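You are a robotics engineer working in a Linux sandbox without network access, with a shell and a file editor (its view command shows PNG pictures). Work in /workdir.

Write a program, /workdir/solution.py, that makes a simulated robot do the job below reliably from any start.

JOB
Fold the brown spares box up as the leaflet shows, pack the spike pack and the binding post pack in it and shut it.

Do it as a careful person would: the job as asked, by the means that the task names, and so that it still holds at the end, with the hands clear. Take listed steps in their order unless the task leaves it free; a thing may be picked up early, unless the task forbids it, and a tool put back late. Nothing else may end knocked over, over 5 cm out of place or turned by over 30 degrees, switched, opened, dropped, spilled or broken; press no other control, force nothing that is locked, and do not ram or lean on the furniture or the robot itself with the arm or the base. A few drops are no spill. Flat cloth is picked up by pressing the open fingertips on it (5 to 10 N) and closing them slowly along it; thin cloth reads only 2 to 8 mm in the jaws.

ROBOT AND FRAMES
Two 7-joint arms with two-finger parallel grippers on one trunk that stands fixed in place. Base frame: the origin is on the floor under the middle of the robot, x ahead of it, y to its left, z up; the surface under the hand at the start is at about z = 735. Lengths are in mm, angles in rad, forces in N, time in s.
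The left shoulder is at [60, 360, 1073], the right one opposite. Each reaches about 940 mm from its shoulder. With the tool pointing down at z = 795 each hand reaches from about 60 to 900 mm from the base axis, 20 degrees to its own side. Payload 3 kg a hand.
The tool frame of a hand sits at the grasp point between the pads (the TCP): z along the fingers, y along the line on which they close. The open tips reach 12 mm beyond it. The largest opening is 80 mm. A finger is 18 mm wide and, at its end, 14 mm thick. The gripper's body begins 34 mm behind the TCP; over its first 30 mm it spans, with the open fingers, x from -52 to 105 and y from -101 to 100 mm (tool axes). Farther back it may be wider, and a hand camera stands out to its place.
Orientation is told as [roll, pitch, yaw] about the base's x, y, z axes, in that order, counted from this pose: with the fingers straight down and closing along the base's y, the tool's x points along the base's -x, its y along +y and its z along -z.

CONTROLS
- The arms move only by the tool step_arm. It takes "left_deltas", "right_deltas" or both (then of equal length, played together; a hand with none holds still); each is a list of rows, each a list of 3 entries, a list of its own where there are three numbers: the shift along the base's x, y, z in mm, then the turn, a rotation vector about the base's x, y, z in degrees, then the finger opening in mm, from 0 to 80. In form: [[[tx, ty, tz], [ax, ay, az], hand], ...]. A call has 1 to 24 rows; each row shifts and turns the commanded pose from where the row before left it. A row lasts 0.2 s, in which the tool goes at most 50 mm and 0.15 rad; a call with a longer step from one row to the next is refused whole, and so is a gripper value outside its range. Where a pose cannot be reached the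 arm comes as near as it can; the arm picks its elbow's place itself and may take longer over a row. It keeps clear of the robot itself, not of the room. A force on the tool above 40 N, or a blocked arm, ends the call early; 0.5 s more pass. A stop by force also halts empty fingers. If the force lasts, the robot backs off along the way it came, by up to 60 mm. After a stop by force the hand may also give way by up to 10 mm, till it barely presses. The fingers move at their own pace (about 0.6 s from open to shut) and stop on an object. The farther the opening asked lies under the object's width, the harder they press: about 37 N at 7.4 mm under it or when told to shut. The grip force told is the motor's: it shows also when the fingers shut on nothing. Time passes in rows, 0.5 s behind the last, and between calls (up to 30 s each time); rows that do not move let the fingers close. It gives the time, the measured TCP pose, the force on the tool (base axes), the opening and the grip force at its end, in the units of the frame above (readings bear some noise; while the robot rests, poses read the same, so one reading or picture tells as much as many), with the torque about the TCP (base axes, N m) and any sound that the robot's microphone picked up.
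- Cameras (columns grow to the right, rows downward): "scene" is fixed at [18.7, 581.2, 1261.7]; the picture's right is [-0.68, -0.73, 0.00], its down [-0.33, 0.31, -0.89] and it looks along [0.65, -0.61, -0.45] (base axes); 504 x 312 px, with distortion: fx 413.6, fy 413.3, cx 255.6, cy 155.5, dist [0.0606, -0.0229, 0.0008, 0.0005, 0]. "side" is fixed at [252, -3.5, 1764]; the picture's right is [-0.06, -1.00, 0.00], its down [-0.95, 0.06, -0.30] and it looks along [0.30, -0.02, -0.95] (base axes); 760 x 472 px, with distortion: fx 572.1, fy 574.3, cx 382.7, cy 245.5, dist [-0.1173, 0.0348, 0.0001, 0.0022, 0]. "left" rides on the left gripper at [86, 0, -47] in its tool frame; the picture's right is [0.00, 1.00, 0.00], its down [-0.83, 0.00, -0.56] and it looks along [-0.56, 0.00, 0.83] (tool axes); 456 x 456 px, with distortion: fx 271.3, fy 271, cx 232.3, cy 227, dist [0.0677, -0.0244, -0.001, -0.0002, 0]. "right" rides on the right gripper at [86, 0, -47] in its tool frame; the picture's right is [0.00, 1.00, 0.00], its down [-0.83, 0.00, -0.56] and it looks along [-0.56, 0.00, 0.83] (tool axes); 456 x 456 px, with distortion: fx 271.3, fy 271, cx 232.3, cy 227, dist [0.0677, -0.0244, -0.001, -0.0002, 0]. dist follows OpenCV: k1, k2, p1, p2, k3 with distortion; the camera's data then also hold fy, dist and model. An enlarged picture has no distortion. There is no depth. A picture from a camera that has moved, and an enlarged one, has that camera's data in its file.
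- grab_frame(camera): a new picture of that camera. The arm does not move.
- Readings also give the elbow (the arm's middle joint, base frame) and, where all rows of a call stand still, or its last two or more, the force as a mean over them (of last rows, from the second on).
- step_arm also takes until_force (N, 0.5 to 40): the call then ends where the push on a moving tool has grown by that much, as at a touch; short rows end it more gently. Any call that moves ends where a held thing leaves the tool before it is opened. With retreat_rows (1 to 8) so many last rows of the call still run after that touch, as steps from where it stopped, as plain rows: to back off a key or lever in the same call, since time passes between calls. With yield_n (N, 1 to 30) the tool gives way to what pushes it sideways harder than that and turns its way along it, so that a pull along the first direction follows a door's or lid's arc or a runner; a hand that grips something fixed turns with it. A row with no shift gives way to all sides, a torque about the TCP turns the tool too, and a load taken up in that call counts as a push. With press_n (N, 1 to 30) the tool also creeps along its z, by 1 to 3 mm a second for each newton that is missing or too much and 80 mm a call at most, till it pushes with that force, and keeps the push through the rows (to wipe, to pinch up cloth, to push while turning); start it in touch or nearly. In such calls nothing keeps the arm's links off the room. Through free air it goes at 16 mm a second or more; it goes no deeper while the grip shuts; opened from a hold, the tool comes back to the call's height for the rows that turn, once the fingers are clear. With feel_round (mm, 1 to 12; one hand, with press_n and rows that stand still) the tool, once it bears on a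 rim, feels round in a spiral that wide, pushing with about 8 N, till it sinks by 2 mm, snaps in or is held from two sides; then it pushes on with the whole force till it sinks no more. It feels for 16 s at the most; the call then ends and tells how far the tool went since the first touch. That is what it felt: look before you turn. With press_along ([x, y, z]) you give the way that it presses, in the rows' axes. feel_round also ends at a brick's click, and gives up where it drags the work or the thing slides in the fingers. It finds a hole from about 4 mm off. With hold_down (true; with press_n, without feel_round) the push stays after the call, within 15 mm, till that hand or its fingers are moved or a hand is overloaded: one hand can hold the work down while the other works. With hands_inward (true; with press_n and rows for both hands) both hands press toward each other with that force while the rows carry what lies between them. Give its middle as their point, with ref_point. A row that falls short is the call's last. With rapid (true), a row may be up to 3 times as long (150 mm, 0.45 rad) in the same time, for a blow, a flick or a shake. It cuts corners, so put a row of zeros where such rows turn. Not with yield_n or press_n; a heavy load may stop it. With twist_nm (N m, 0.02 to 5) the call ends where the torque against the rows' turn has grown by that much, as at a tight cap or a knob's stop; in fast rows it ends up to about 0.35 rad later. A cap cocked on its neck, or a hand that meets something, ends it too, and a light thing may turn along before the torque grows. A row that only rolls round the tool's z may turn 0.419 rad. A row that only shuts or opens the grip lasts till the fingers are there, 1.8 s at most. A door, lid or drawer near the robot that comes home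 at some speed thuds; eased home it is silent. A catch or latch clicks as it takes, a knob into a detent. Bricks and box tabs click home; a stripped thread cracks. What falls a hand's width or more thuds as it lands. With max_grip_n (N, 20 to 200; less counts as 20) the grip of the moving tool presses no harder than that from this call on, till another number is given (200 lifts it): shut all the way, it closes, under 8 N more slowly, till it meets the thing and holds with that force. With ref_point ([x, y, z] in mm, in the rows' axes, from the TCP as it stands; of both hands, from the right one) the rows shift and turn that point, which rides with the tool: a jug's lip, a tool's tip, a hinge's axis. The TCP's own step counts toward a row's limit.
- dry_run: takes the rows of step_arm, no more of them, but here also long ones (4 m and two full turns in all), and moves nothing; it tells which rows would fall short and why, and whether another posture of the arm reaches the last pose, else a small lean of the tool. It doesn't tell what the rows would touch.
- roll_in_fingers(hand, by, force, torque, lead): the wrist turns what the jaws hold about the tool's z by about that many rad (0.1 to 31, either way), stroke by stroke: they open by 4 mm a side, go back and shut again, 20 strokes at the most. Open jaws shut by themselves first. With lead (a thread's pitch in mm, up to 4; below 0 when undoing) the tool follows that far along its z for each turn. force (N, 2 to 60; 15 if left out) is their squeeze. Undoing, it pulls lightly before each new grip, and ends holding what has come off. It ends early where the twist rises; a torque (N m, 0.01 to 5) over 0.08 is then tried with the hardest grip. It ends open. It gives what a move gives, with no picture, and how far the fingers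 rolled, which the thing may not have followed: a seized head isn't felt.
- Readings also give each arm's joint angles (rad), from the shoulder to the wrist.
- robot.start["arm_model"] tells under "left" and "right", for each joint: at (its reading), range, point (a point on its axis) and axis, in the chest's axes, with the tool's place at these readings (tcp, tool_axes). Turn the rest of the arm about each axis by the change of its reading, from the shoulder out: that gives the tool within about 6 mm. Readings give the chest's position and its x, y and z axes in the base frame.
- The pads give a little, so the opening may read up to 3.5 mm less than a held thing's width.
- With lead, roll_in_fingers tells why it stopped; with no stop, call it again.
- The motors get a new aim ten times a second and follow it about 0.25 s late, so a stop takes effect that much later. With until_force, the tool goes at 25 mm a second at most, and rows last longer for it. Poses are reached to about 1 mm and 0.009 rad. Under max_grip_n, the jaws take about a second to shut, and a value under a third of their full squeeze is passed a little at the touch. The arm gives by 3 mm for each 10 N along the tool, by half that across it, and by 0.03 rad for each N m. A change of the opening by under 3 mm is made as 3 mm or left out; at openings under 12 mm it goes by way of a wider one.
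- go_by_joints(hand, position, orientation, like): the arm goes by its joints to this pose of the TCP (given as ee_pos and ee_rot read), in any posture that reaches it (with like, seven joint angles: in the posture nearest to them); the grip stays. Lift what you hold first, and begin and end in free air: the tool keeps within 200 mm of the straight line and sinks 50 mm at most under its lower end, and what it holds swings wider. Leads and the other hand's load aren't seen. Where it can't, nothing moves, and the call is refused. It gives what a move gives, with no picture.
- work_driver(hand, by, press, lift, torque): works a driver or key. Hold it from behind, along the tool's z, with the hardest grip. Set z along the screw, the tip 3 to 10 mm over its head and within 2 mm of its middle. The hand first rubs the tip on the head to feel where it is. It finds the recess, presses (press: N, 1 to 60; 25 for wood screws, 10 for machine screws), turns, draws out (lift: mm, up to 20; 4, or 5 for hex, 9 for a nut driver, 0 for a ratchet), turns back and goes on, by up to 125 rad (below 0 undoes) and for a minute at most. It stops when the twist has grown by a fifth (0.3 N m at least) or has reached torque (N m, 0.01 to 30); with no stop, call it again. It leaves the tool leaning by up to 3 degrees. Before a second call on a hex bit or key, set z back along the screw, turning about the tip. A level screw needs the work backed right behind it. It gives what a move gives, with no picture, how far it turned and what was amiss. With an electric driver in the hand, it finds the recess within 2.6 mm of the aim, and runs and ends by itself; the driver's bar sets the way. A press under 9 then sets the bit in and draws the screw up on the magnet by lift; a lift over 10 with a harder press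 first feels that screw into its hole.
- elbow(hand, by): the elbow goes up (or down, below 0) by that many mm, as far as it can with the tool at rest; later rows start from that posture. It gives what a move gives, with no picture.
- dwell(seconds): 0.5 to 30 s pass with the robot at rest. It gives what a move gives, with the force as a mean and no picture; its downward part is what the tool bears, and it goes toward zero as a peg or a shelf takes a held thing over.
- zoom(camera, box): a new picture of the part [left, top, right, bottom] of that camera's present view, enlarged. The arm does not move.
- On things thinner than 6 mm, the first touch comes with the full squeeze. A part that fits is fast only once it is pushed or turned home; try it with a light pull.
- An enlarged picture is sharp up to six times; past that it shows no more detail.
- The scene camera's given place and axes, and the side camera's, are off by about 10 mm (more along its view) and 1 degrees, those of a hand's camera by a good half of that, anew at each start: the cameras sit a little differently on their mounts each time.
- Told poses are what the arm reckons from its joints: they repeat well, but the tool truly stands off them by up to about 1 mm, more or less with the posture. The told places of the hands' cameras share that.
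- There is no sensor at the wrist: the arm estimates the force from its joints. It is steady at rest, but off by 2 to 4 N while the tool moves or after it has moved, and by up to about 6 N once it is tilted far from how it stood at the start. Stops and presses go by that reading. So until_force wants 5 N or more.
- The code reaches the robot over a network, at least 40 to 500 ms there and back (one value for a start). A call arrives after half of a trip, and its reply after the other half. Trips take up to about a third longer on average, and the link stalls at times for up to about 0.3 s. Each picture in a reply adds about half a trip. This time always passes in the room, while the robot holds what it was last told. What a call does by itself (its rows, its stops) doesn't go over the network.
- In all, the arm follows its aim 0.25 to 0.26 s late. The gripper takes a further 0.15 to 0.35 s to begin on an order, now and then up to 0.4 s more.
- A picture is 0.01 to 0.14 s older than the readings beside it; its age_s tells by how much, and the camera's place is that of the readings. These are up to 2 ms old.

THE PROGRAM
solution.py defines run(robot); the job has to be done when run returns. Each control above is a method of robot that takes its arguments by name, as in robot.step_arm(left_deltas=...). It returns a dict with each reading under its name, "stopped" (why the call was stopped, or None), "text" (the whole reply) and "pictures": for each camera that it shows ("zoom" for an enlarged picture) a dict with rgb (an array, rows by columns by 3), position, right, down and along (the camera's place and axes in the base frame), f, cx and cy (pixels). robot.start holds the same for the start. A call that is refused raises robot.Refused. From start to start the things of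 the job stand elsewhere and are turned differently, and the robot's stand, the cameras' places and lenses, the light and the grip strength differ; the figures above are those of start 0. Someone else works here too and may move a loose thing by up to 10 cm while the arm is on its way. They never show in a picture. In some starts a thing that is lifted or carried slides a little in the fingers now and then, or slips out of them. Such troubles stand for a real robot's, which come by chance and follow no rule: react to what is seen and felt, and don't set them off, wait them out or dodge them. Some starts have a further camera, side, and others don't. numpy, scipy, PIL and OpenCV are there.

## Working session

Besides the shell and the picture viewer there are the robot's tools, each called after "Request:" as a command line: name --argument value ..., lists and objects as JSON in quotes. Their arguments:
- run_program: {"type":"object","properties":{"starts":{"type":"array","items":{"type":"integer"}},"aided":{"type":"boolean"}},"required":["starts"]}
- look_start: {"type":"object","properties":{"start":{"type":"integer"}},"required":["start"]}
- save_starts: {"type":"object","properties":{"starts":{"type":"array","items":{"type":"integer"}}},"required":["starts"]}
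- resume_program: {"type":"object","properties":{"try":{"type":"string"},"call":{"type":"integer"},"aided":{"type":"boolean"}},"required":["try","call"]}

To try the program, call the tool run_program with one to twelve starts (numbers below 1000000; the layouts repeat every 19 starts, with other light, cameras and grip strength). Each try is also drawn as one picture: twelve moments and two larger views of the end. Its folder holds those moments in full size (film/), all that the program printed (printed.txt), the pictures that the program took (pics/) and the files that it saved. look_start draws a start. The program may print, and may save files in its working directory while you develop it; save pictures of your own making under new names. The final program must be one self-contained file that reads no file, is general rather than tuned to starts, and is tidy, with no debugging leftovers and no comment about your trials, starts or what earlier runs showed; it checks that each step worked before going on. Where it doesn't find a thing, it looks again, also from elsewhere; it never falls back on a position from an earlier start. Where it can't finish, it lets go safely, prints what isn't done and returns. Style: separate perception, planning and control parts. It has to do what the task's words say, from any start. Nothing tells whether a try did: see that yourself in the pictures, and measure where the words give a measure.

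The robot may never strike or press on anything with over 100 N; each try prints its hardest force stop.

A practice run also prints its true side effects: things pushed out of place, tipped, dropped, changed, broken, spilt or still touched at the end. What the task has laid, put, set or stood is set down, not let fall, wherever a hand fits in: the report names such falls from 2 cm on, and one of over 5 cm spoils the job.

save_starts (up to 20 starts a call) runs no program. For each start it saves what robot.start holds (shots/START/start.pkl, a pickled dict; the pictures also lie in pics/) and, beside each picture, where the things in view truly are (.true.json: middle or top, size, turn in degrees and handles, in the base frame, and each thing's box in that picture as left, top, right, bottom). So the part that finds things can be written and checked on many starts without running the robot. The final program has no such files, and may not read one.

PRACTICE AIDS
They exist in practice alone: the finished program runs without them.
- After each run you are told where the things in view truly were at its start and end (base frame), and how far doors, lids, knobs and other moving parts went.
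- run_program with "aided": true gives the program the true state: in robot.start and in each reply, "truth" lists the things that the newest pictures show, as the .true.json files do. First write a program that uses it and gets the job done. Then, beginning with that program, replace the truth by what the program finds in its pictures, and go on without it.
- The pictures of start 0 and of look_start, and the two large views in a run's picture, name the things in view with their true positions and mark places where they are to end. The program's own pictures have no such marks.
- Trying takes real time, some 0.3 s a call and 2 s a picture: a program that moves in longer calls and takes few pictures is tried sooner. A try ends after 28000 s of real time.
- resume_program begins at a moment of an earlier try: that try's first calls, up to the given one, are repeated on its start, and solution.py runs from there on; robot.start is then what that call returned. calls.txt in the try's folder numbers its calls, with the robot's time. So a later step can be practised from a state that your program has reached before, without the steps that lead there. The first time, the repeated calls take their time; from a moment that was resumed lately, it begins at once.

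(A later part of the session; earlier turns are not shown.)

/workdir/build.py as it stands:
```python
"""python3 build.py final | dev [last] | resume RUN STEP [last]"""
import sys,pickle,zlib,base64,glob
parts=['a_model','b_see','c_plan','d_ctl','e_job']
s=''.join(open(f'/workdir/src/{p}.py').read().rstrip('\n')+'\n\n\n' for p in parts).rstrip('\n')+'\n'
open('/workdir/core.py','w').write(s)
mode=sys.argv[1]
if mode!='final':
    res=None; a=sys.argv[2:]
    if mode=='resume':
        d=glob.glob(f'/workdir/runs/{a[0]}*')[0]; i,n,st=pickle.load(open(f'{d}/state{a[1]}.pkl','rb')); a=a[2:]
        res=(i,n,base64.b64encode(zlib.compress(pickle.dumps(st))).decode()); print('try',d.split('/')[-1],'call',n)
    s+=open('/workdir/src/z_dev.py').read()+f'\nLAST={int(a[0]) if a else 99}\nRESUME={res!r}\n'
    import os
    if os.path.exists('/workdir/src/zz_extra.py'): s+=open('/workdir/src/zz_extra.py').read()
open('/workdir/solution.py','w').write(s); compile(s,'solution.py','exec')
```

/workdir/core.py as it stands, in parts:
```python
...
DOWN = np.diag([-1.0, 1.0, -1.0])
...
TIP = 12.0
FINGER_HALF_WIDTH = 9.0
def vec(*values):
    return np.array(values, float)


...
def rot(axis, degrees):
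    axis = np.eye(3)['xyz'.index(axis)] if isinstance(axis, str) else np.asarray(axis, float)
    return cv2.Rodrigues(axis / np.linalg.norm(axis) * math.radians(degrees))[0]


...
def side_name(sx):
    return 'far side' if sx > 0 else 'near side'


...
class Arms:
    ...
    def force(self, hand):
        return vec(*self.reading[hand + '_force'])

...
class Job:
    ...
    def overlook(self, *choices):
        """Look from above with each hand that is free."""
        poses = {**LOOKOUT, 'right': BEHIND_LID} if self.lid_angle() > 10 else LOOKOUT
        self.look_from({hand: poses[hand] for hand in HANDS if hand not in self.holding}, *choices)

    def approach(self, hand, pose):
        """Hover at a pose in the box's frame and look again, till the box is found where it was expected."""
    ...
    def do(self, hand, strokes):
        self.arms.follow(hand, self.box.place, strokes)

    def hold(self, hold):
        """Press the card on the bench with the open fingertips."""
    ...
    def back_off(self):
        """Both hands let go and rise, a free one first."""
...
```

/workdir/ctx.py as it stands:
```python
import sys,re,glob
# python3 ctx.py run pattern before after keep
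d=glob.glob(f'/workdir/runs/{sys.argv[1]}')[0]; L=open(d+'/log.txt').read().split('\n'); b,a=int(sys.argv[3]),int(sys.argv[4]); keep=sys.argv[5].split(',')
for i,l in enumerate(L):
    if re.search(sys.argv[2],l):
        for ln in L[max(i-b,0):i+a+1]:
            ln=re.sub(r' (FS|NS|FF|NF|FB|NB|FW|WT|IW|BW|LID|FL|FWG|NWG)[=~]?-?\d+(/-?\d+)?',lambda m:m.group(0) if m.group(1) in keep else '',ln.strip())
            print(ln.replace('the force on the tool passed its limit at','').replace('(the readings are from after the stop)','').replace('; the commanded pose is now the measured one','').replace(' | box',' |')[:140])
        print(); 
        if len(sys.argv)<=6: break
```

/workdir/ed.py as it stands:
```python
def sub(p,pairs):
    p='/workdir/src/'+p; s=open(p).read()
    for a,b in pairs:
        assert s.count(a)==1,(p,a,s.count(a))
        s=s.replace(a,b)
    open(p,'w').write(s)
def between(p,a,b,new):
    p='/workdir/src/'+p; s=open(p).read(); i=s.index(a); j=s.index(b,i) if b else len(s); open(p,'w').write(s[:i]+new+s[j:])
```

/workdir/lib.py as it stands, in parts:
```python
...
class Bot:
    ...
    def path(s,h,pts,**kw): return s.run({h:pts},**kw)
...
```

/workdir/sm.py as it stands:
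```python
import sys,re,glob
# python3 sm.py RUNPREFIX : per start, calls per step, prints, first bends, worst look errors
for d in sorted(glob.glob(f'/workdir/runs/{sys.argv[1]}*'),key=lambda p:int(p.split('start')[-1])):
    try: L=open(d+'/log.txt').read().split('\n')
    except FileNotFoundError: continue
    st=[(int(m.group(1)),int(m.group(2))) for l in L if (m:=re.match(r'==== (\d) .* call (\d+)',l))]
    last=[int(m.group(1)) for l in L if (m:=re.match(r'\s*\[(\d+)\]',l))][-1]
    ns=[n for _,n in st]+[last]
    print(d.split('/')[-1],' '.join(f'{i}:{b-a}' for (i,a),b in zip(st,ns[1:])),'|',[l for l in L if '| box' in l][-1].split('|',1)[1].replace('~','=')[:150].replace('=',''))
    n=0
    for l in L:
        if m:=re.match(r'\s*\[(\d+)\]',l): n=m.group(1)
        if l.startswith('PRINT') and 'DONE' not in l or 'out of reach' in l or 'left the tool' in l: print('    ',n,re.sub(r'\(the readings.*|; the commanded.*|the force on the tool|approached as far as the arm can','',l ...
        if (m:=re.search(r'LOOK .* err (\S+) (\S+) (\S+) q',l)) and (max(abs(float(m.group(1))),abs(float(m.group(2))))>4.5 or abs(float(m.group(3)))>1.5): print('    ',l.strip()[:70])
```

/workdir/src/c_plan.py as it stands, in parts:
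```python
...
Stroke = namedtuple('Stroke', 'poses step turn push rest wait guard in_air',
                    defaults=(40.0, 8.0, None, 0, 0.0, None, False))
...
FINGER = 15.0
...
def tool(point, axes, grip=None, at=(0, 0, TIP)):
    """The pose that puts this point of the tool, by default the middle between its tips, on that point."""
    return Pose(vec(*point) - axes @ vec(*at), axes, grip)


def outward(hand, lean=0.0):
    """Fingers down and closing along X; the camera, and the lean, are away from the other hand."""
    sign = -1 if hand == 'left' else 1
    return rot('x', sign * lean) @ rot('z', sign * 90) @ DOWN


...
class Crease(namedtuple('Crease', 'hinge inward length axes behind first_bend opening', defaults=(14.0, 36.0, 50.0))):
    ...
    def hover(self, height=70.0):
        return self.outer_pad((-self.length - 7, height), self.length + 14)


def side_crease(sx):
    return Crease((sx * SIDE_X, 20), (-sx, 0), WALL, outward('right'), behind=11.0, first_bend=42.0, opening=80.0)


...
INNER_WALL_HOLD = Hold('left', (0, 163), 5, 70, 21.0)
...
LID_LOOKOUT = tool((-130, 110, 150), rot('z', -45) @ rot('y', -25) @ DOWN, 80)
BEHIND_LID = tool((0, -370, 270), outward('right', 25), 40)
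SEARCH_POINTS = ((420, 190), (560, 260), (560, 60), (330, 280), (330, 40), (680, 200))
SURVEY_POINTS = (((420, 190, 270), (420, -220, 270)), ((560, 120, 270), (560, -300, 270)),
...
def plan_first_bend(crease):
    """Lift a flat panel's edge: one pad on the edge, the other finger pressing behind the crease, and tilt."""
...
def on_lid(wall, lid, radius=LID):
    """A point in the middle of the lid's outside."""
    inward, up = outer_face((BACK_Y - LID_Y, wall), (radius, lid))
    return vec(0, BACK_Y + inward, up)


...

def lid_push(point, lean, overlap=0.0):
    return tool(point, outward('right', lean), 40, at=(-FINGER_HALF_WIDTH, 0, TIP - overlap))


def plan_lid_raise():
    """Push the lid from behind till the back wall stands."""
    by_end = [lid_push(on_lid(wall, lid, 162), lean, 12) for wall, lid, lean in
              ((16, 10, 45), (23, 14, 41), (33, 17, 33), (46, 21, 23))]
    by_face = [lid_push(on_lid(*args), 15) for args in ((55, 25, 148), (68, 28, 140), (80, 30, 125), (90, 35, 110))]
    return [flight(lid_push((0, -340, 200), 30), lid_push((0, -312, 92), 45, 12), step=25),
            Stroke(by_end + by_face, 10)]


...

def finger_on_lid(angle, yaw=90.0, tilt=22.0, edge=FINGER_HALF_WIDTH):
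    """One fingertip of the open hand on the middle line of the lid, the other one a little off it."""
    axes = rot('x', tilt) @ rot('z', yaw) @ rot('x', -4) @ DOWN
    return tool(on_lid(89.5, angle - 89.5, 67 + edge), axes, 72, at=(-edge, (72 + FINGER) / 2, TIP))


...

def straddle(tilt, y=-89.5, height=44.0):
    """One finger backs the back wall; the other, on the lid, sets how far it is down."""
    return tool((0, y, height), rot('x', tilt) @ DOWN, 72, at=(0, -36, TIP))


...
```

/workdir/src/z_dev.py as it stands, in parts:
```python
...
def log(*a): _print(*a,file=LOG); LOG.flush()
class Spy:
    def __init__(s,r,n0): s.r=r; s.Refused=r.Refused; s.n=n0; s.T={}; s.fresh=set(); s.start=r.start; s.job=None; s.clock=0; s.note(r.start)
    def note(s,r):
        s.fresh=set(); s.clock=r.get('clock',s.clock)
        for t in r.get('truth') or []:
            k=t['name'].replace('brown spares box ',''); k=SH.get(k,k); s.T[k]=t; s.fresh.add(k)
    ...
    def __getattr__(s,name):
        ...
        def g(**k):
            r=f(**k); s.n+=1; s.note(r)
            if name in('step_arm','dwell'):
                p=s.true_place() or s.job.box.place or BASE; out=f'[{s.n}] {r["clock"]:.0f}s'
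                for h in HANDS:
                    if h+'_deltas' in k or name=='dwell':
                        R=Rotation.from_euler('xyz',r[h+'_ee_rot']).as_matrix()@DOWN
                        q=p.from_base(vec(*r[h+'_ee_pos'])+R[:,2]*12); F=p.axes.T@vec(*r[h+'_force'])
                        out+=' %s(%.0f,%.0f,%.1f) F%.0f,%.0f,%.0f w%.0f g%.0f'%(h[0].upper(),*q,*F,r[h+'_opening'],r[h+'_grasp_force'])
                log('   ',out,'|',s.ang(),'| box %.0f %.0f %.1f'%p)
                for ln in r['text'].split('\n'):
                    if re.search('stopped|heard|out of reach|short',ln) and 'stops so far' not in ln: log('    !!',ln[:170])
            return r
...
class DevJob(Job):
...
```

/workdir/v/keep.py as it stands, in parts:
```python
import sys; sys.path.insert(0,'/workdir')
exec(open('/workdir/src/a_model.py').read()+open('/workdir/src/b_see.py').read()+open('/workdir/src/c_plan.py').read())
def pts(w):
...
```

Request:
run_program --starts '[1,7,8,9,10]' --aided true

```text
start 1: the program ran to its end; ended at 943 s after 417 calls; force stops 1, the hardest at 40 N; side effects: none; picture: runs/068_start1/film.png
truly, at the start (base frame, mm): brown spares box middle [686.0, -162.0, 736.0], turned 163.0 degrees; spike pack middle [844.0, 124.0, 746.0], turned -135.0 degrees; brown spares box inside top [685.0, -163.0, 738.0], turned 163.0 degrees; binding post pack middle [633.0, 112.0, 746.0], turned 3.0 degrees; brown spares box back wall middle [652.0, -269.0, 736.0], turned to -0.0 degrees (shut 90.0, open 0.0); oak diffuser block middle [680.0, 395.0, 760.0], turned -85.0 degrees; brown spares box right back ear middle [541.0, -234.0, 736.0], turned to 0.0 degrees (shut 90.0, open 0.0); brown spares box right side middle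 [574.0, -127.0, 736.0], turned to 0.0 degrees (shut 90.0, open 0.0); brown spares box lid middle [620.0, -371.0, 736.0], turned to 0.0 degrees (shut 90.0, open 0.0); brown spares box left back ear middle [764.0, -303.0, 736.0], turned to 0.0 degrees (shut 90.0, open 0.0); brown spares box right lid wing middle [517.0, -343.0, 736.0], turned to 0.0 degrees (shut 90.0, open 0.0); cherry diffuser block middle [805.0, 395.0, 775.0], turned -86.0 degrees; brown spares box left side middle [797.0, -197.0, 736.0], turned to 0.0 degrees (shut 90.0, open 0.0); oak diffuser block middle [680.0, 475.0, 780.0], turned -90.0 degrees; brown spares box left lid wing middle [721.0, -406.0, 736.0], turned to 0.0 degrees (shut 90.0, open 0.0); brown spares box right front ear middle [607.0, -20.0, 736.0], turned to -0.0 degrees (shut 90.0, open 0.0)
truly, at the end (base frame, mm): brown spares box middle [635.0, -1.0, 736.0], turned -180.0 degrees; spike pack middle [605.0, -39.0, 749.0], turned 90.0 degrees; brown spares box inside top [635.0, -2.0, 738.0], turned -180.0 degrees; binding post pack middle [667.0, 19.0, 749.0], turned -90.0 degrees; brown spares box right front ear middle [573.0, 83.0, 762.0], turned to 89.6 degrees (shut 90.0, open 0.0); brown spares box wall top middle [635.0, 83.0, 788.0], turned to 88.0 degrees (shut 90.0, open 0.0); brown spares box right side middle [544.0, -1.0, 762.0], turned to 90.3 degrees (shut 90.0, open 0.0); brown spares box right lid wing middle [549.0, -5.0, 765.0], turned to 93.6 degrees (shut 90.0, open 0.0); brown spares box front wall middle [635.0, 86.0, 762.0], turned to 89.4 degrees (shut 90.0, open 0.0); brown spares box inner wall middle [635.0, 79.0, 763.0], turned to 91.2 degrees (shut 90.0, open 0.0); brown spares box lid flap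 middle [635.0, 75.0, 761.0], turned to 85.5 degrees (shut 90.0, open 0.0); brown spares box lid middle [635.0, -8.0, 785.0], turned to 94.3 degrees (shut 90.0, open 0.0); brown spares box left front ear middle [697.0, 83.0, 762.0], turned to 89.6 degrees (shut 90.0, open 0.0); brown spares box right back ear middle [572.0, -84.0, 762.0], turned to 89.5 degrees (shut 90.0, open 0.0); brown spares box back wall middle [635.0, -88.0, 762.0], turned to 87.7 degrees (shut 90.0, open 0.0); brown spares box left lid wing middle [721.0, -5.0, 765.0], turned to 94.1 degrees (shut 90.0, open 0.0)
truly, parts that move: brown spares box back wall turns from 90 (shut) to 0 (open) degrees: -0 at the start, -1.5 to 90.5 on the way, 87.7 at the end; brown spares box right back ear turns from 90 (shut) to 0 (open) degrees: 0 at the start, -71 to 146.6 on the way, 89.5 at the end; brown spares box right side turns from 90 (shut) to 0 (open) degrees: 0 at the start, -0.3 to 160.1 on the way, 90.3 at the end; brown spares box lid turns from 90 (shut) to 0 (open) degrees: 0 at the start, -0.5 to 94.3 on the way, 94.3 at the end; brown spares box left back ear turns from 90 (shut) to 0 (open) degrees: 0 at the start, -42.2 to 147.6 on the way, 89.5 at the end; brown spares box right lid wing turns from 90 (shut) to 0 (open) degrees: 0 at the start, 0 to 163.3 on the way, 93.6 at the end; brown spares box left side turns from 90 (shut) to 0 (open) degrees: 0 at the start, 0 to 152 on the way, 89.6 at the end; brown spares box left lid wing turns from 90 (shut) to 0 (open) degrees: 0 at the start, 0 to 165.1 on the way, 94.1 at the end
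shutting the lid: stopped in row 3 (left hand): the force on the tool passed its limit at 40 N (the readings are from after the stop); the commanded pose is now the measured one
DONE 936.5

start 7: the program ran to its end; ended at 994 s after 487 calls; force stops 1, the hardest at 40 N; side effects: none; picture: runs/068_start7/film.png
truly, at the start (base frame, mm): brown spares box middle [565.0, -260.0, 736.0], turned 156.0 degrees; spike pack middle [511.0, 108.0, 746.0], turned -12.0 degrees; brown spares box inside top [564.0, -262.0, 738.0], turned 156.0 degrees; binding post pack middle [592.0, 2.0, 746.0], turned 55.0 degrees; brown spares box right back ear middle [412.0, -315.0, 736.0], turned to 0.0 degrees (shut 90.0, open 0.0); brown spares box right lid wing middle [376.0, -420.0, 736.0], turned to 0.0 degrees (shut 90.0, open 0.0); brown spares box back wall middle [519.0, -363.0, 736.0], turned to -0.0 degrees (shut 90.0, open 0.0); brown spares box lid middle [475.0, -461.0, 736.0], turned to 0.0 degrees (shut 90.0, open 0.0); brown spares box right side middle [458.0, -213.0, 736.0], turned to 0.0 degrees (shut 90.0, open 0.0); brown spares box lid flap middle [434.0, -554.0, 736.0], turned to 0.0 degrees (shut 90.0, open 0.0); brown spares box left lid wing middle [572.0, -507.0, 736.0], turned to 0.0 degrees (shut 90.0, open 0.0); brown spares box left back ear middle [626.0, -410.0, 736.0], turned to 0.0 degrees (shut 90.0, open 0.0); oak diffuser block middle [530.0, 345.0, 760.0], turned -85.0 degrees; cherry diffuser block middle [655.0, 345.0, 775.0], turned -86.0 degrees; brown spares box right front ear middle [504.0, -110.0, 736.0], turned to -0.0 degrees (shut 90.0, open 0.0); brown spares box inner wall middle [634.0, -105.0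, 736.0], turned to -0.0 degrees (shut 90.0, open 0.0)
truly, at the end (base frame, mm): brown spares box middle [544.0, -92.0, 736.0], turned 179.0 degrees; spike pack middle [512.0, -128.0, 749.0], turned -91.0 degrees; binding post pack middle [576.0, -71.0, 749.0], turned -91.0 degrees; brown spares box wall top middle [546.0, -8.0, 788.0], turned to 88.1 degrees (shut 90.0, open 0.0); brown spares box right side middle [453.0, -90.0, 762.0], turned to 90.0 degrees (shut 90.0, open 0.0); brown spares box right lid wing middle [458.0, -95.0, 765.0], turned to 93.1 degrees (shut 90.0, open 0.0); brown spares box front wall middle [546.0, -5.0, 762.0], turned to 89.4 degrees (shut 90.0, open 0.0); brown spares box inner wall middle [546.0, -12.0, 763.0], turned to 91.1 degrees (shut 90.0, open 0.0); brown spares box lid flap middle [546.0, -17.0, 761.0], turned to 85.4 degrees (shut 90.0, open 0.0); brown spares box lid middle [544.0, -99.0, 785.0], turned to 94.4 degrees (shut 90.0, open 0.0); brown spares box left front ear middle [608.0, -10.0, 762.0], turned to 89.6 degrees (shut 90.0, open 0.0); brown spares box right back ear middle [480.0, -174.0, 762.0], turned to 89.5 degrees (shut 90.0, open 0.0); brown spares box back wall middle [542.0, -179.0, 762.0], turned to 87.7 degrees (shut 90.0, open 0.0); brown spares box left lid wing middle [629.0, -98.0, 765.0], turned to 96.1 degrees (shut 90.0, open 0.0); brown spares box left side middle [636.0, -94.0, 762.0], turned to 89.9 degrees (shut 90.0, open 0.0); brown spares box left back ear middle [606.0, -177.0, 762.0], turned to 89.5 degrees (shut 90.0, open 0.0)
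truly, parts that move: brown spares box right back ear turns from 90 (shut) to 0 (open) degrees: 0 at the start, -69.9 to 147.2 on the way, 89.5 at the end; brown spares box right lid wing turns from 90 (shut) to 0 (open) degrees: 0 at the start, 0 to 163.2 on the way, 93.1 at the end; brown spares box back wall turns from 90 (shut) to 0 (open) degrees: -0 at the start, -1.7 to 90.5 on the way, 87.7 at the end; brown spares box lid turns from 90 (shut) to 0 (open) degrees: 0 at the start, -0.6 to 94.4 on the way, 94.4 at the end; brown spares box right side turns from 90 (shut) to 0 (open) degrees: 0 at the start, 0 to 159.8 on the way, 90 at the end; brown spares box lid flap turns from 90 (shut) to 0 (open) degrees: 0 at the start, 0 to 112.7 on the way, 85.4 at the end; brown spares box left lid wing turns from 90 (shut) to 0 (open) degrees: 0 at the start, 0 to 163.7 on the way, 96.1 at the end; brown spares box left back ear turns from 90 (shut) to 0 (open) degrees: 0 at the start, -63.9 to 145.8 on the way, 89.5 at the end
folding the far side: stopped in row 11 (left hand): the force on the tool passed its limit at 40 N (the readings are from after the stop); the commanded pose is now the measured one
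DONE 989.0

start 8: the program ran to its end; ended at 798 s after 404 calls; force stops 1, the hardest at 40 N; side effects: none; picture: runs/068_start8/film.png
truly, at the start (base frame, mm): brown spares box middle [570.0, -54.0, 736.0], turned -169.0 degrees; spike pack middle [701.0, 182.0, 746.0], turned -140.0 degrees; brown spares box inside top [570.0, -56.0, 738.0], turned -169.0 degrees; binding post pack middle [613.0, 308.0, 746.0], turned -113.0 degrees; brown spares box back wall middle [591.0, -164.0, 736.0], turned to -0.0 degrees (shut 90.0, open 0.0); brown spares box right back ear middle [475.0, -185.0, 736.0], turned to 0.0 degrees (shut 90.0, open 0.0); brown spares box right side middle [455.0, -75.0, 736.0], turned to 0.0 degrees (shut 90.0, open 0.0); brown spares box lid middle [610.0, -269.0, 736.0], turned to 0.0 degrees (shut 90.0, open 0.0); brown spares box right lid wing middle [506.0, -292.0, 736.0], turned to 0.0 degrees (shut 90.0, open 0.0); brown spares box left back ear middle [705.0, -142.0, 736.0], turned to 0.0 degrees (shut 90.0, open 0.0); brown spares box left side middle [685.0, -32.0, 736.0], turned to 0.0 degrees (shut 90.0, open 0.0); brown spares box left lid wing middle [716.0, -253.0, 736.0], turned to 0.0 degrees (shut 90.0, open 0.0); brown spares box front wall middle [549.0, 57.0, 736.0], turned to -0.0 degrees (shut 90.0, open 0.0); brown spares box right front ear middle [434.0, 35.0, 736.0], turned to -0.0 degrees (shut 90.0, open 0.0); brown spares box lid flap middle [629.0, -370.0, 736.0], turned to 0.0 degrees (shut 90.0, open 0.0); brown spares box wall top middle [544.0, 85.0, 736.0], turned to -0.0 degrees (shut 90.0, open 0.0)
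truly, at the end (base frame, mm): brown spares box middle [593.0, -41.0, 736.0], turned -178.0 degrees; spike pack middle [564.0, -78.0, 749.0], turned 92.0 degrees; brown spares box inside top [593.0, -43.0, 738.0], turned -178.0 degrees; binding post pack middle [623.0, -23.0, 749.0], turned -88.0 degrees; brown spares box right front ear middle [529.0, 40.0, 762.0], turned to 89.6 degrees (shut 90.0, open 0.0); brown spares box wall top middle [591.0, 42.0, 788.0], turned to 86.6 degrees (shut 90.0, open 0.0); brown spares box right side middle [502.0, -44.0, 762.0], turned to 89.8 degrees (shut 90.0, open 0.0); brown spares box right lid wing middle [508.0, -48.0, 764.0], turned to 95.1 degrees (shut 90.0, open 0.0); brown spares box front wall middle [591.0, 45.0, 762.0], turned to 89.4 degrees (shut 90.0, open 0.0); brown spares box inner wall middle [591.0, 38.0, 763.0], turned to 92.6 degrees (shut 90.0, open 0.0); brown spares box lid flap middle [591.0, 34.0, 760.0], turned to 85.1 degrees (shut 90.0, open 0.0); brown spares box lid middle [593.0, -48.0, 784.0], turned to 94.6 degrees (shut 90.0, open 0.0); brown spares box left front ear middle [653.0, 44.0, 762.0], turned to 89.6 degrees (shut 90.0, open 0.0); brown spares box right back ear middle [533.0, -127.0, 762.0], turned to 89.5 degrees (shut 90.0, open 0.0); brown spares box back wall middle [596.0, -129.0, 762.0], turned to 87.7 degrees (shut 90.0, open 0.0); brown spares box left lid wing middle [679.0, -43.0, 764.0], turned to 95.3 degrees (shut 90.0, open 0.0)
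truly, parts that move: brown spares box back wall turns from 90 (shut) to 0 (open) degrees: -0 at the start, -0.6 to 90.5 on the way, 87.7 at the end; brown spares box right back ear turns from 90 (shut) to 0 (open) degrees: 0 at the start, -70.6 to 144.9 on the way, 89.5 at the end; brown spares box right side turns from 90 (shut) to 0 (open) degrees: 0 at the start, 0 to 160 on the way, 89.8 at the end; brown spares box lid turns from 90 (shut) to 0 (open) degrees: 0 at the start, -0.1 to 94.6 on the way, 94.6 at the end; brown spares box right lid wing turns from 90 (shut) to 0 (open) degrees: 0 at the start, 0 to 162.8 on the way, 95.1 at the end; brown spares box left back ear turns from 90 (shut) to 0 (open) degrees: 0 at the start, -35.2 to 145 on the way, 89.5 at the end; brown spares box left side turns from 90 (shut) to 0 (open) degrees: 0 at the start, 0 to 150.1 on the way, 89.6 at the end; brown spares box left lid wing turns from 90 (shut) to 0 (open) degrees: 0 at the start, 0 to 162.3 on the way, 95.3 at the end
creasing the near wing: stopped in row 12 (left hand): the force on the tool passed its limit at 40 N (the readings are from after the stop); the commanded pose is now the measured one
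DONE 792.9

start 9: the program ran to its end; ended at 767 s after 381 calls; force stops 0; side effects: none; picture: runs/068_start9/film.png
truly, at the start (base frame, mm): brown spares box middle [495.0, -193.0, 736.0], turned -169.0 degrees; spike pack middle [636.0, 62.0, 746.0], turned -97.0 degrees; brown spares box inside top [496.0, -195.0, 738.0], turned -169.0 degrees; binding post pack middle [552.0, 175.0, 746.0], turned 32.0 degrees; cherry diffuser block middle [655.0, 395.0, 775.0], turned -86.0 degrees; brown spares box right back ear middle [401.0, -325.0, 736.0], turned to 0.0 degrees (shut 90.0, open 0.0); brown spares box back wall middle [516.0, -304.0, 736.0], turned to -0.0 degrees (shut 90.0, open 0.0); brown spares box right side middle [380.0, -215.0, 736.0], turned to 0.0 degrees (shut 90.0, open 0.0); oak diffuser block middle [530.0, 395.0, 760.0], turned -85.0 degrees; brown spares box right lid wing middle [431.0, -432.0, 736.0], turned to 0.0 degrees (shut 90.0, open 0.0); brown spares box lid middle [536.0, -409.0, 736.0], turned to 0.0 degrees (shut 90.0, open 0.0); brown spares box left back ear middle [631.0, -282.0, 736.0], turned to 0.0 degrees (shut 90.0, open 0.0); brown spares box left side middle [611.0, -172.0, 736.0], turned to 0.0 degrees (shut 90.0, open 0.0); brown spares box right front ear middle [360.0, -104.0, 736.0], turned to -0.0 degrees (shut 90.0, open 0.0); brown spares box front wall middle [475.0, -83.0, 736.0], turned to -0.0 degrees (shut 90.0, open 0.0); oak diffuser block middle [530.0, 475.0, 780.0], turned -90.0 degrees
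truly, at the end (base frame, mm): brown spares box middle [544.0, -90.0, 736.0], turned 179.0 degrees; spike pack middle [512.0, -126.0, 749.0], turned -91.0 degrees; brown spares box inside top [544.0, -92.0, 738.0], turned 179.0 degrees; binding post pack middle [576.0, -70.0, 749.0], turned -91.0 degrees; brown spares box right front ear middle [483.0, -5.0, 762.0], turned to 89.6 degrees (shut 90.0, open 0.0); brown spares box wall top middle [545.0, -6.0, 788.0], turned to 88.2 degrees (shut 90.0, open 0.0); brown spares box right side middle [452.0, -88.0, 762.0], turned to 90.0 degrees (shut 90.0, open 0.0); brown spares box right lid wing middle [458.0, -93.0, 764.0], turned to 94.2 degrees (shut 90.0, open 0.0); brown spares box front wall middle [545.0, -3.0, 762.0], turned to 89.4 degrees (shut 90.0, open 0.0); brown spares box inner wall middle [545.0, -10.0, 763.0], turned to 91.0 degrees (shut 90.0, open 0.0); brown spares box lid middle [544.0, -97.0, 784.0], turned to 94.6 degrees (shut 90.0, open 0.0); brown spares box left front ear middle [608.0, -7.0, 762.0], turned to 89.6 degrees (shut 90.0, open 0.0); brown spares box right back ear middle [480.0, -172.0, 762.0], turned to 89.5 degrees (shut 90.0, open 0.0); brown spares box back wall middle [542.0, -177.0, 762.0], turned to 87.7 degrees (shut 90.0, open 0.0); brown spares box left lid wing middle [629.0, -96.0, 764.0], turned to 96.3 degrees (shut 90.0, open 0.0); brown spares box left side middle [635.0, -91.0, 762.0], turned to 89.8 degrees (shut 90.0, open 0.0)
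truly, parts that move: brown spares box right back ear turns from 90 (shut) to 0 (open) degrees: 0 at the start, -70.4 to 146.5 on the way, 89.5 at the end; brown spares box back wall turns from 90 (shut) to 0 (open) degrees: -0 at the start, -1 to 90.5 on the way, 87.7 at the end; brown spares box right side turns from 90 (shut) to 0 (open) degrees: 0 at the start, 0 to 160 on the way, 90 at the end; brown spares box right lid wing turns from 90 (shut) to 0 (open) degrees: 0 at the start, 0 to 164.7 on the way, 94.2 at the end; brown spares box lid turns from 90 (shut) to 0 (open) degrees: 0 at the start, -0.5 to 94.6 on the way, 94.6 at the end; brown spares box left back ear turns from 90 (shut) to 0 (open) degrees: 0 at the start, -53.6 to 146 on the way, 89.5 at the end; brown spares box left side turns from 90 (shut) to 0 (open) degrees: 0 at the start, 0 to 155.3 on the way, 89.8 at the end; brown spares box right front ear turns from 90 (shut) to 0 (open) degrees: -0 at the start, -70.1 to 145.1 on the way, 89.6 at the end
DONE 761.5

start 10: the program ran to its end; ended at 825 s after 385 calls; force stops 0; side effects: none; picture: runs/068_start10/film.png
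truly, at the start (base frame, mm): brown spares box middle [515.0, -132.0, 736.0], turned -168.0 degrees; spike pack middle [601.0, 86.0, 746.0], turned 172.0 degrees; brown spares box inside top [515.0, -134.0, 738.0], turned -168.0 degrees; binding post pack middle [544.0, 173.0, 746.0], turned -165.0 degrees; cherry diffuser block middle [655.0, 395.0, 775.0], turned -86.0 degrees; oak diffuser block middle [530.0, 395.0, 760.0], turned -85.0 degrees; brown spares box back wall middle [537.0, -242.0, 736.0], turned to -0.0 degrees (shut 90.0, open 0.0); oak diffuser block middle [530.0, 475.0, 780.0], turned -90.0 degrees; walnut diffuser block middle [655.0, 475.0, 765.0], turned -89.0 degrees; brown spares box right back ear middle [422.0, -265.0, 736.0], turned to 0.0 degrees (shut 90.0, open 0.0); brown spares box right side middle [400.0, -156.0, 736.0], turned to 0.0 degrees (shut 90.0, open 0.0); brown spares box left back ear middle [652.0, -218.0, 736.0], turned to 0.0 degrees (shut 90.0, open 0.0); brown spares box lid middle [558.0, -347.0, 736.0], turned to 0.0 degrees (shut 90.0, open 0.0); brown spares box left side middle [629.0, -109.0, 736.0], turned to 0.0 degrees (shut 90.0, open 0.0); brown spares box right lid wing middle [455.0, -372.0, 736.0], turned to 0.0 degrees (shut 90.0, open 0.0); brown spares box left lid wing middle [664.0, -329.0, 736.0], turned to 0.0 degrees (shut 90.0, open 0.0)
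truly, at the end (base frame, mm): brown spares box middle [541.0, -98.0, 736.0], turned -180.0 degrees; spike pack middle [511.0, -134.0, 749.0], turned 90.0 degrees; brown spares box inside top [541.0, -100.0, 738.0], turned -180.0 degrees; binding post pack middle [572.0, -76.0, 749.0], turned 90.0 degrees; brown spares box right front ear middle [478.0, -15.0, 762.0], turned to 89.6 degrees (shut 90.0, open 0.0); brown spares box wall top middle [541.0, -15.0, 788.0], turned to 88.9 degrees (shut 90.0, open 0.0); brown spares box right side middle [449.0, -98.0, 762.0], turned to 89.9 degrees (shut 90.0, open 0.0); brown spares box right lid wing middle [456.0, -103.0, 764.0], turned to 96.1 degrees (shut 90.0, open 0.0); brown spares box front wall middle [541.0, -12.0, 762.0], turned to 89.4 degrees (shut 90.0, open 0.0); brown spares box inner wall middle [541.0, -19.0, 763.0], turned to 90.3 degrees (shut 90.0, open 0.0); brown spares box lid flap middle [541.0, -23.0, 760.0], turned to 85.1 degrees (shut 90.0, open 0.0); brown spares box lid middle [541.0, -105.0, 784.0], turned to 94.6 degrees (shut 90.0, open 0.0); brown spares box left front ear middle [603.0, -15.0, 762.0], turned to 89.6 degrees (shut 90.0, open 0.0); brown spares box right back ear middle [478.0, -182.0, 762.0], turned to 89.5 degrees (shut 90.0, open 0.0); brown spares box back wall middle [541.0, -186.0, 762.0], turned to 87.7 degrees (shut 90.0, open 0.0); brown spares box left lid wing middle [626.0, -103.0, 764.0], turned to 94.4 degrees (shut 90.0, open 0.0)
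truly, parts that move: brown spares box back wall turns from 90 (shut) to 0 (open) degrees: -0 at the start, -1.3 to 90.5 on the way, 87.7 at the end; brown spares box right back ear turns from 90 (shut) to 0 (open) degrees: 0 at the start, -72.3 to 143.5 on the way, 89.5 at the end; brown spares box right side turns from 90 (shut) to 0 (open) degrees: 0 at the start, 0 to 160.5 on the way, 89.9 at the end; brown spares box left back ear turns from 90 (shut) to 0 (open) degrees: 0 at the start, -43.7 to 147.4 on the way, 89.5 at the end; brown spares box lid turns from 90 (shut) to 0 (open) degrees: 0 at the start, -0.6 to 94.6 on the way, 94.6 at the end; brown spares box left side turns from 90 (shut) to 0 (open) degrees: 0 at the start, 0 to 152.4 on the way, 89.8 at the end; brown spares box right lid wing turns from 90 (shut) to 0 (open) degrees: 0 at the start, 0 to 166.2 on the way, 96.1 at the end; brown spares box left lid wing turns from 90 (shut) to 0 (open) degrees: 0 at the start, 0 to 162.5 on the way, 94.4 at the end
DONE 818.8
```

```bash
cd /workdir; python3 sm.py 068 | cut -c1-170; python3 ctx.py 068_start1 "PRINT shutting" 16 6 BW,LID,FL; python3 fb.py 068 | grep -v "rest1[2-9]\|IW.*rest[45]"
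```

```text
068_start1 0:12 1:48 2:46 3:60 4:64 5:32 6:49 7:28 8:32 9:46 |  FS90 NS90 FF90 NF90 FB90 NB90 FW89 WT88 IW91 BW88 LID94 FL86 FWG94 NWG94 | box 635 -1 0.0
     [96] LOOK r at 625 -91 2.1 err 0.4 4.7 0.3 q 0.79 FS91/90 NS15/17 FF-1
     379 PRINT shutting the lid: stopped in row 3 (left hand):  passed its limit at 40 N 
068_start7 0:12 1:32 2:96 3:59 4:87 5:33 6:78 7:27 8:32 9:31 |  FS90 NS90 FF90 NF90 FB90 NB90 FW89 WT88 IW91 BW88 LID94 FL85 FWG96 NWG93 | box 544 -92 -1.0
     84 PRINT folding the far side: stopped in row 11 (left hand):  passed its limit at 40 N 
068_start8 0:12 1:31 2:46 3:59 4:67 5:28 6:70 7:28 8:32 9:31 |  FS90 NS90 FF90 NF90 FB90 NB90 FW89 WT87 IW93 BW88 LID95 FL85 FWG95 NWG95 | box 593 -42 1.7
     258 PRINT creasing the near wing: stopped in row 12 (left hand):  passed its limit at 40 N 
068_start9 0:12 1:31 2:46 3:58 4:63 5:32 6:48 7:28 8:32 9:31 |  FS90 NS90 FF90 NF90 FB90 NB90 FW89 WT88 IW91 BW88 LID95 FL85 FWG96 NWG94 | box 544 -90 -0.9
068_start10 0:15 1:31 2:47 3:58 4:63 5:32 6:48 7:28 8:32 9:31 |  FS90 NS90 FF90 NF90 FB90 NB90 FW89 WT89 IW90 BW88 LID95 FL85 FWG94 NWG96 | box 541 -99 -0.1
[369] 845s L(-31,-34,108.8) F-2,2,-1 w54 g0 | BW=35 LID=15 FL~57 | 636 -20 -0.2
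[370] 846s L(0,41,150.2) F-1,1,-1 w80 g0 | BW=35 LID~15 FL=57 | 636 -20 -0.2
[371] LOOK l at 636 -18 -0.3 err 0.6 1.7 -0.0 q 0.93 BW34/35 LID17/15 FL56/57
pack 371 bindi [666.   2. -89.] miss 1.9 ([667.0, 1.0, 749.0], -90.0)
pack 371 spike [605. -56.  90.] miss 2.0 ([605.0, -55.0, 749.0], -90.0)
[371] end of step at 636 -18 -0.3 err 0.6 1.7 -0.0 q  BW34/35 LID17/15 FL56/57
==== 9 shut the lid call 371
[372] 848s L(1,81,130.1) F-2,1,-0 w40 g0 | BW=35 LID~15 FL=57 | 636 -20 -0.2
[373] LOOK l at 636 -18 -0.1 err 0.8 1.5 0.1 q 1.00 BW34/35 LID17/15 FL56/57
[374] 851s L(1,82,66.8) F-2,1,-1 w40 g0 | BW=35 LID=15 FL=57 | 636 -20 -0.2
[375] 853s L(1,82,56.4) F-2,2,3 w40 g0 | BW=35 LID=15 FL=57 | 636 -20 -0.2
[376] 856s R(2,-308,77.7) F0,-1,1 w40 g0 | BW~35 LID=15 FL=57 | 636 -19 -0.2
[377] 862s R(1,-150,185.8) F0,-1,0 w40 g0 | BW=60 LID=18 FL=57 | 636 -20 -0.2
[378] 865s R(0,-32,140.4) F1,-1,2 w40 g0 | BW=90 LID=35 FL=57 | 636 -20 -0.2
[379] 867s R(3,-35,138.5) F-0,-2,1 w72 g0 | BW=90 LID=34 FL=56 | 636 -18 -0.0
!! stopped in row 3 (left hand):  40 N 
PRINT shutting the lid: stopped in row 3 (left hand):  40 N 
[380] 869s L(1,80,57.4) F-3,2,3 w64 g1 | BW=90 LID=34 FL=56 | 636 -17 -0.0
[381] 870s L(1,80,90.7) F-3,1,-1 w64 g0 | BW=90 LID=34 FL=56 | 636 -18 0.1
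[382] 871s L(1,81,111.7) F-1,0,-2 w64 g0 | BW=90 LID=34 FL=56 | 636 -18 0.0
[383] 874s R(3,-44,270.6) F-1,-1,-0 w72 g0 | BW=39 LID~34 FL=56 | 636 -8 -0.0
[384] 876s R(0,-380,269.4) F1,0,-1 w40 g0 | BW=39 LID~34 FL=56 | 636 -8 -0.0
[385] 878s L(-129,101,149.8) F-3,1,-0 w80 g0 | BW=39 LID=15 FL=56 | 636 -8 -0.0

068_start1
068_start7
   FS [55] z2.4 H11 N17 g14 > H6 N14 g0 top0 rest0 slide1
   FS [69] z2.1 H10 N16 g14 > H7 N14 g0 top3 rest3 slide0
   FS [83] z2.1 H9 N18 g14 > H1 N5 g0 top7 rest7 slide9
   FS [104] z2.1 H10 N16 g14 > H12 N15 g6 top48 rest22 slide1
   IW [215] z2.0 H9 N18 g12 > H15 N18 g0 top0 rest0 slide2
   IW [235] z2.0 H10 N18 g14 > H14 N16 g1 top15 rest2 slide3
   NWG[332] z1.8 H5 N15 g9 > H4 N9 g0 top0 rest0 slide0
   NWG[347] z2.1 H6 N14 g9 > H5 N9 g0 top2 rest2 slide0
   FWG[383] z2.0 H10 N18 g14 > H14 N16 g0 top6 rest6 slide0
068_start8
   FS [53] z1.9 H7 N15 g10 > H9 N10 g0 top10 rest10 slide2
   IW [164] z1.9 H11 N17 g12 > H12 N16 g6 top18 rest3 slide1
   NWG[257] z2.0 H10 N12 g12 > H4 N6 g0 top7 rest7 slide0
068_start9
068_start10
```

```bash
cd /workdir && cat > /tmp/e3.py <<'E'
import sys; sys.path.insert(0,'/workdir')
from ed import *
between('c_plan.py','def lid_push','def plan_lid_raise','''def lid_push(point, tilt, overlap=0.0, yaw=85.0, edge=FINGER_HALF_WIDTH):
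    """One finger of the open hand on this point of the lid, with the other one a little off the lid."""
    axes = rot('x', tilt) @ rot('z', yaw) @ rot('x', -4) @ DOWN
    return tool(point, axes, 72, at=(-edge, (72 + FINGER) / 2, TIP - overlap))


''')
between('c_plan.py','def finger_on_lid','def straddle','''def near_hinge(angle, yaw=85.0, edge=FINGER_HALF_WIDTH):
    return lid_push(on_lid(89.5, angle - 89.5, 67 + edge), 22, 0, yaw, edge)


def plan_lid_takeover():
    """Slide down the lid to near its hinge, while the box still has its stop."""
    return [Stroke([near_hinge(128)], 5, 3)]


def plan_lid_lowering():
    """Bring the lid down till its wings are in, and turn the hand about its fingertip, as sliding drags the box."""
    return [Stroke([near_hinge(angle) for angle in range(134, 159, 6)], 5),
            Stroke([near_hinge(158, yaw, 0) for yaw in np.linspace(85, 0, 12)], 8, rest=1, in_air=True)]


''')
sub('c_plan.py',[("outward('right', 25), 40)\n","outward('right', 25), 72)\n")])
sub('z_dev.py',[("r[h+'_opening'],r[h+'_grasp_force'])\n","r[h+'_opening'],r[h+'_grasp_force'])\n                        s.tilt[h]=(math.degrees(math.asin(R[2,1])),float(vec(*r[h+'_torque'])@R[:,0]))\n"),
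("s.clock=0; s.note(r.start)","s.clock=0; s.tilt={}; s.note(r.start)")])
E
python3 /tmp/e3.py; cat > src/zz_extra.py <<'E'
def exp_sides(s):
    global WRIST_GIVE
    for sx in (1,-1):
        name=side_name(sx); cr=side_crease(sx)._replace(first_bend=13.0)
        for off in (1.3,-0.8,2.0,-0.2,0.5,1.3,-0.2,0.5):
            try:
                s.hold(INNER_WALL_HOLD); s.approach('right',cr.hover(100))
                WRIST_GIVE=off; st=plan_first_bend(cr)
                s.do('right',st[:1]); m0=s.spy.tilt['right'][1]; f0=s.arms.force('right')
                s.do('right',st[1:4]); t,m=s.spy.tilt['right']; f=s.arms.force('right')-f0; g=s.arms.reading['right_grasp_force']; a0=s.spy.T[name]['now']
                s.do('right',st[4:5]); a=s.spy.T[name]['now']; g2=s.arms.reading['right_grasp_force']
                s.do('right',st[5:])
                log(f'EXP {name[:4]} off{off:+.1f} tilt{sx*t:+.1f} M{sx*(m-m0):+.2f} H{sx*f[0]:.0f} N{f[2]:.0f} g{g:.0f} a{a0:.0f} > a{a:.0f} g{g2:.0f} rest{s.spy.T[name]["now"]:.1f}')
            except Trouble as e:
                log('EXP',name,off,'trouble',str(e)[:60]); s.back_off(); s.overlook()
DevJob.fold_sides=exp_sides
E
python3 build.py dev 2
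```

```text
(no output)
```

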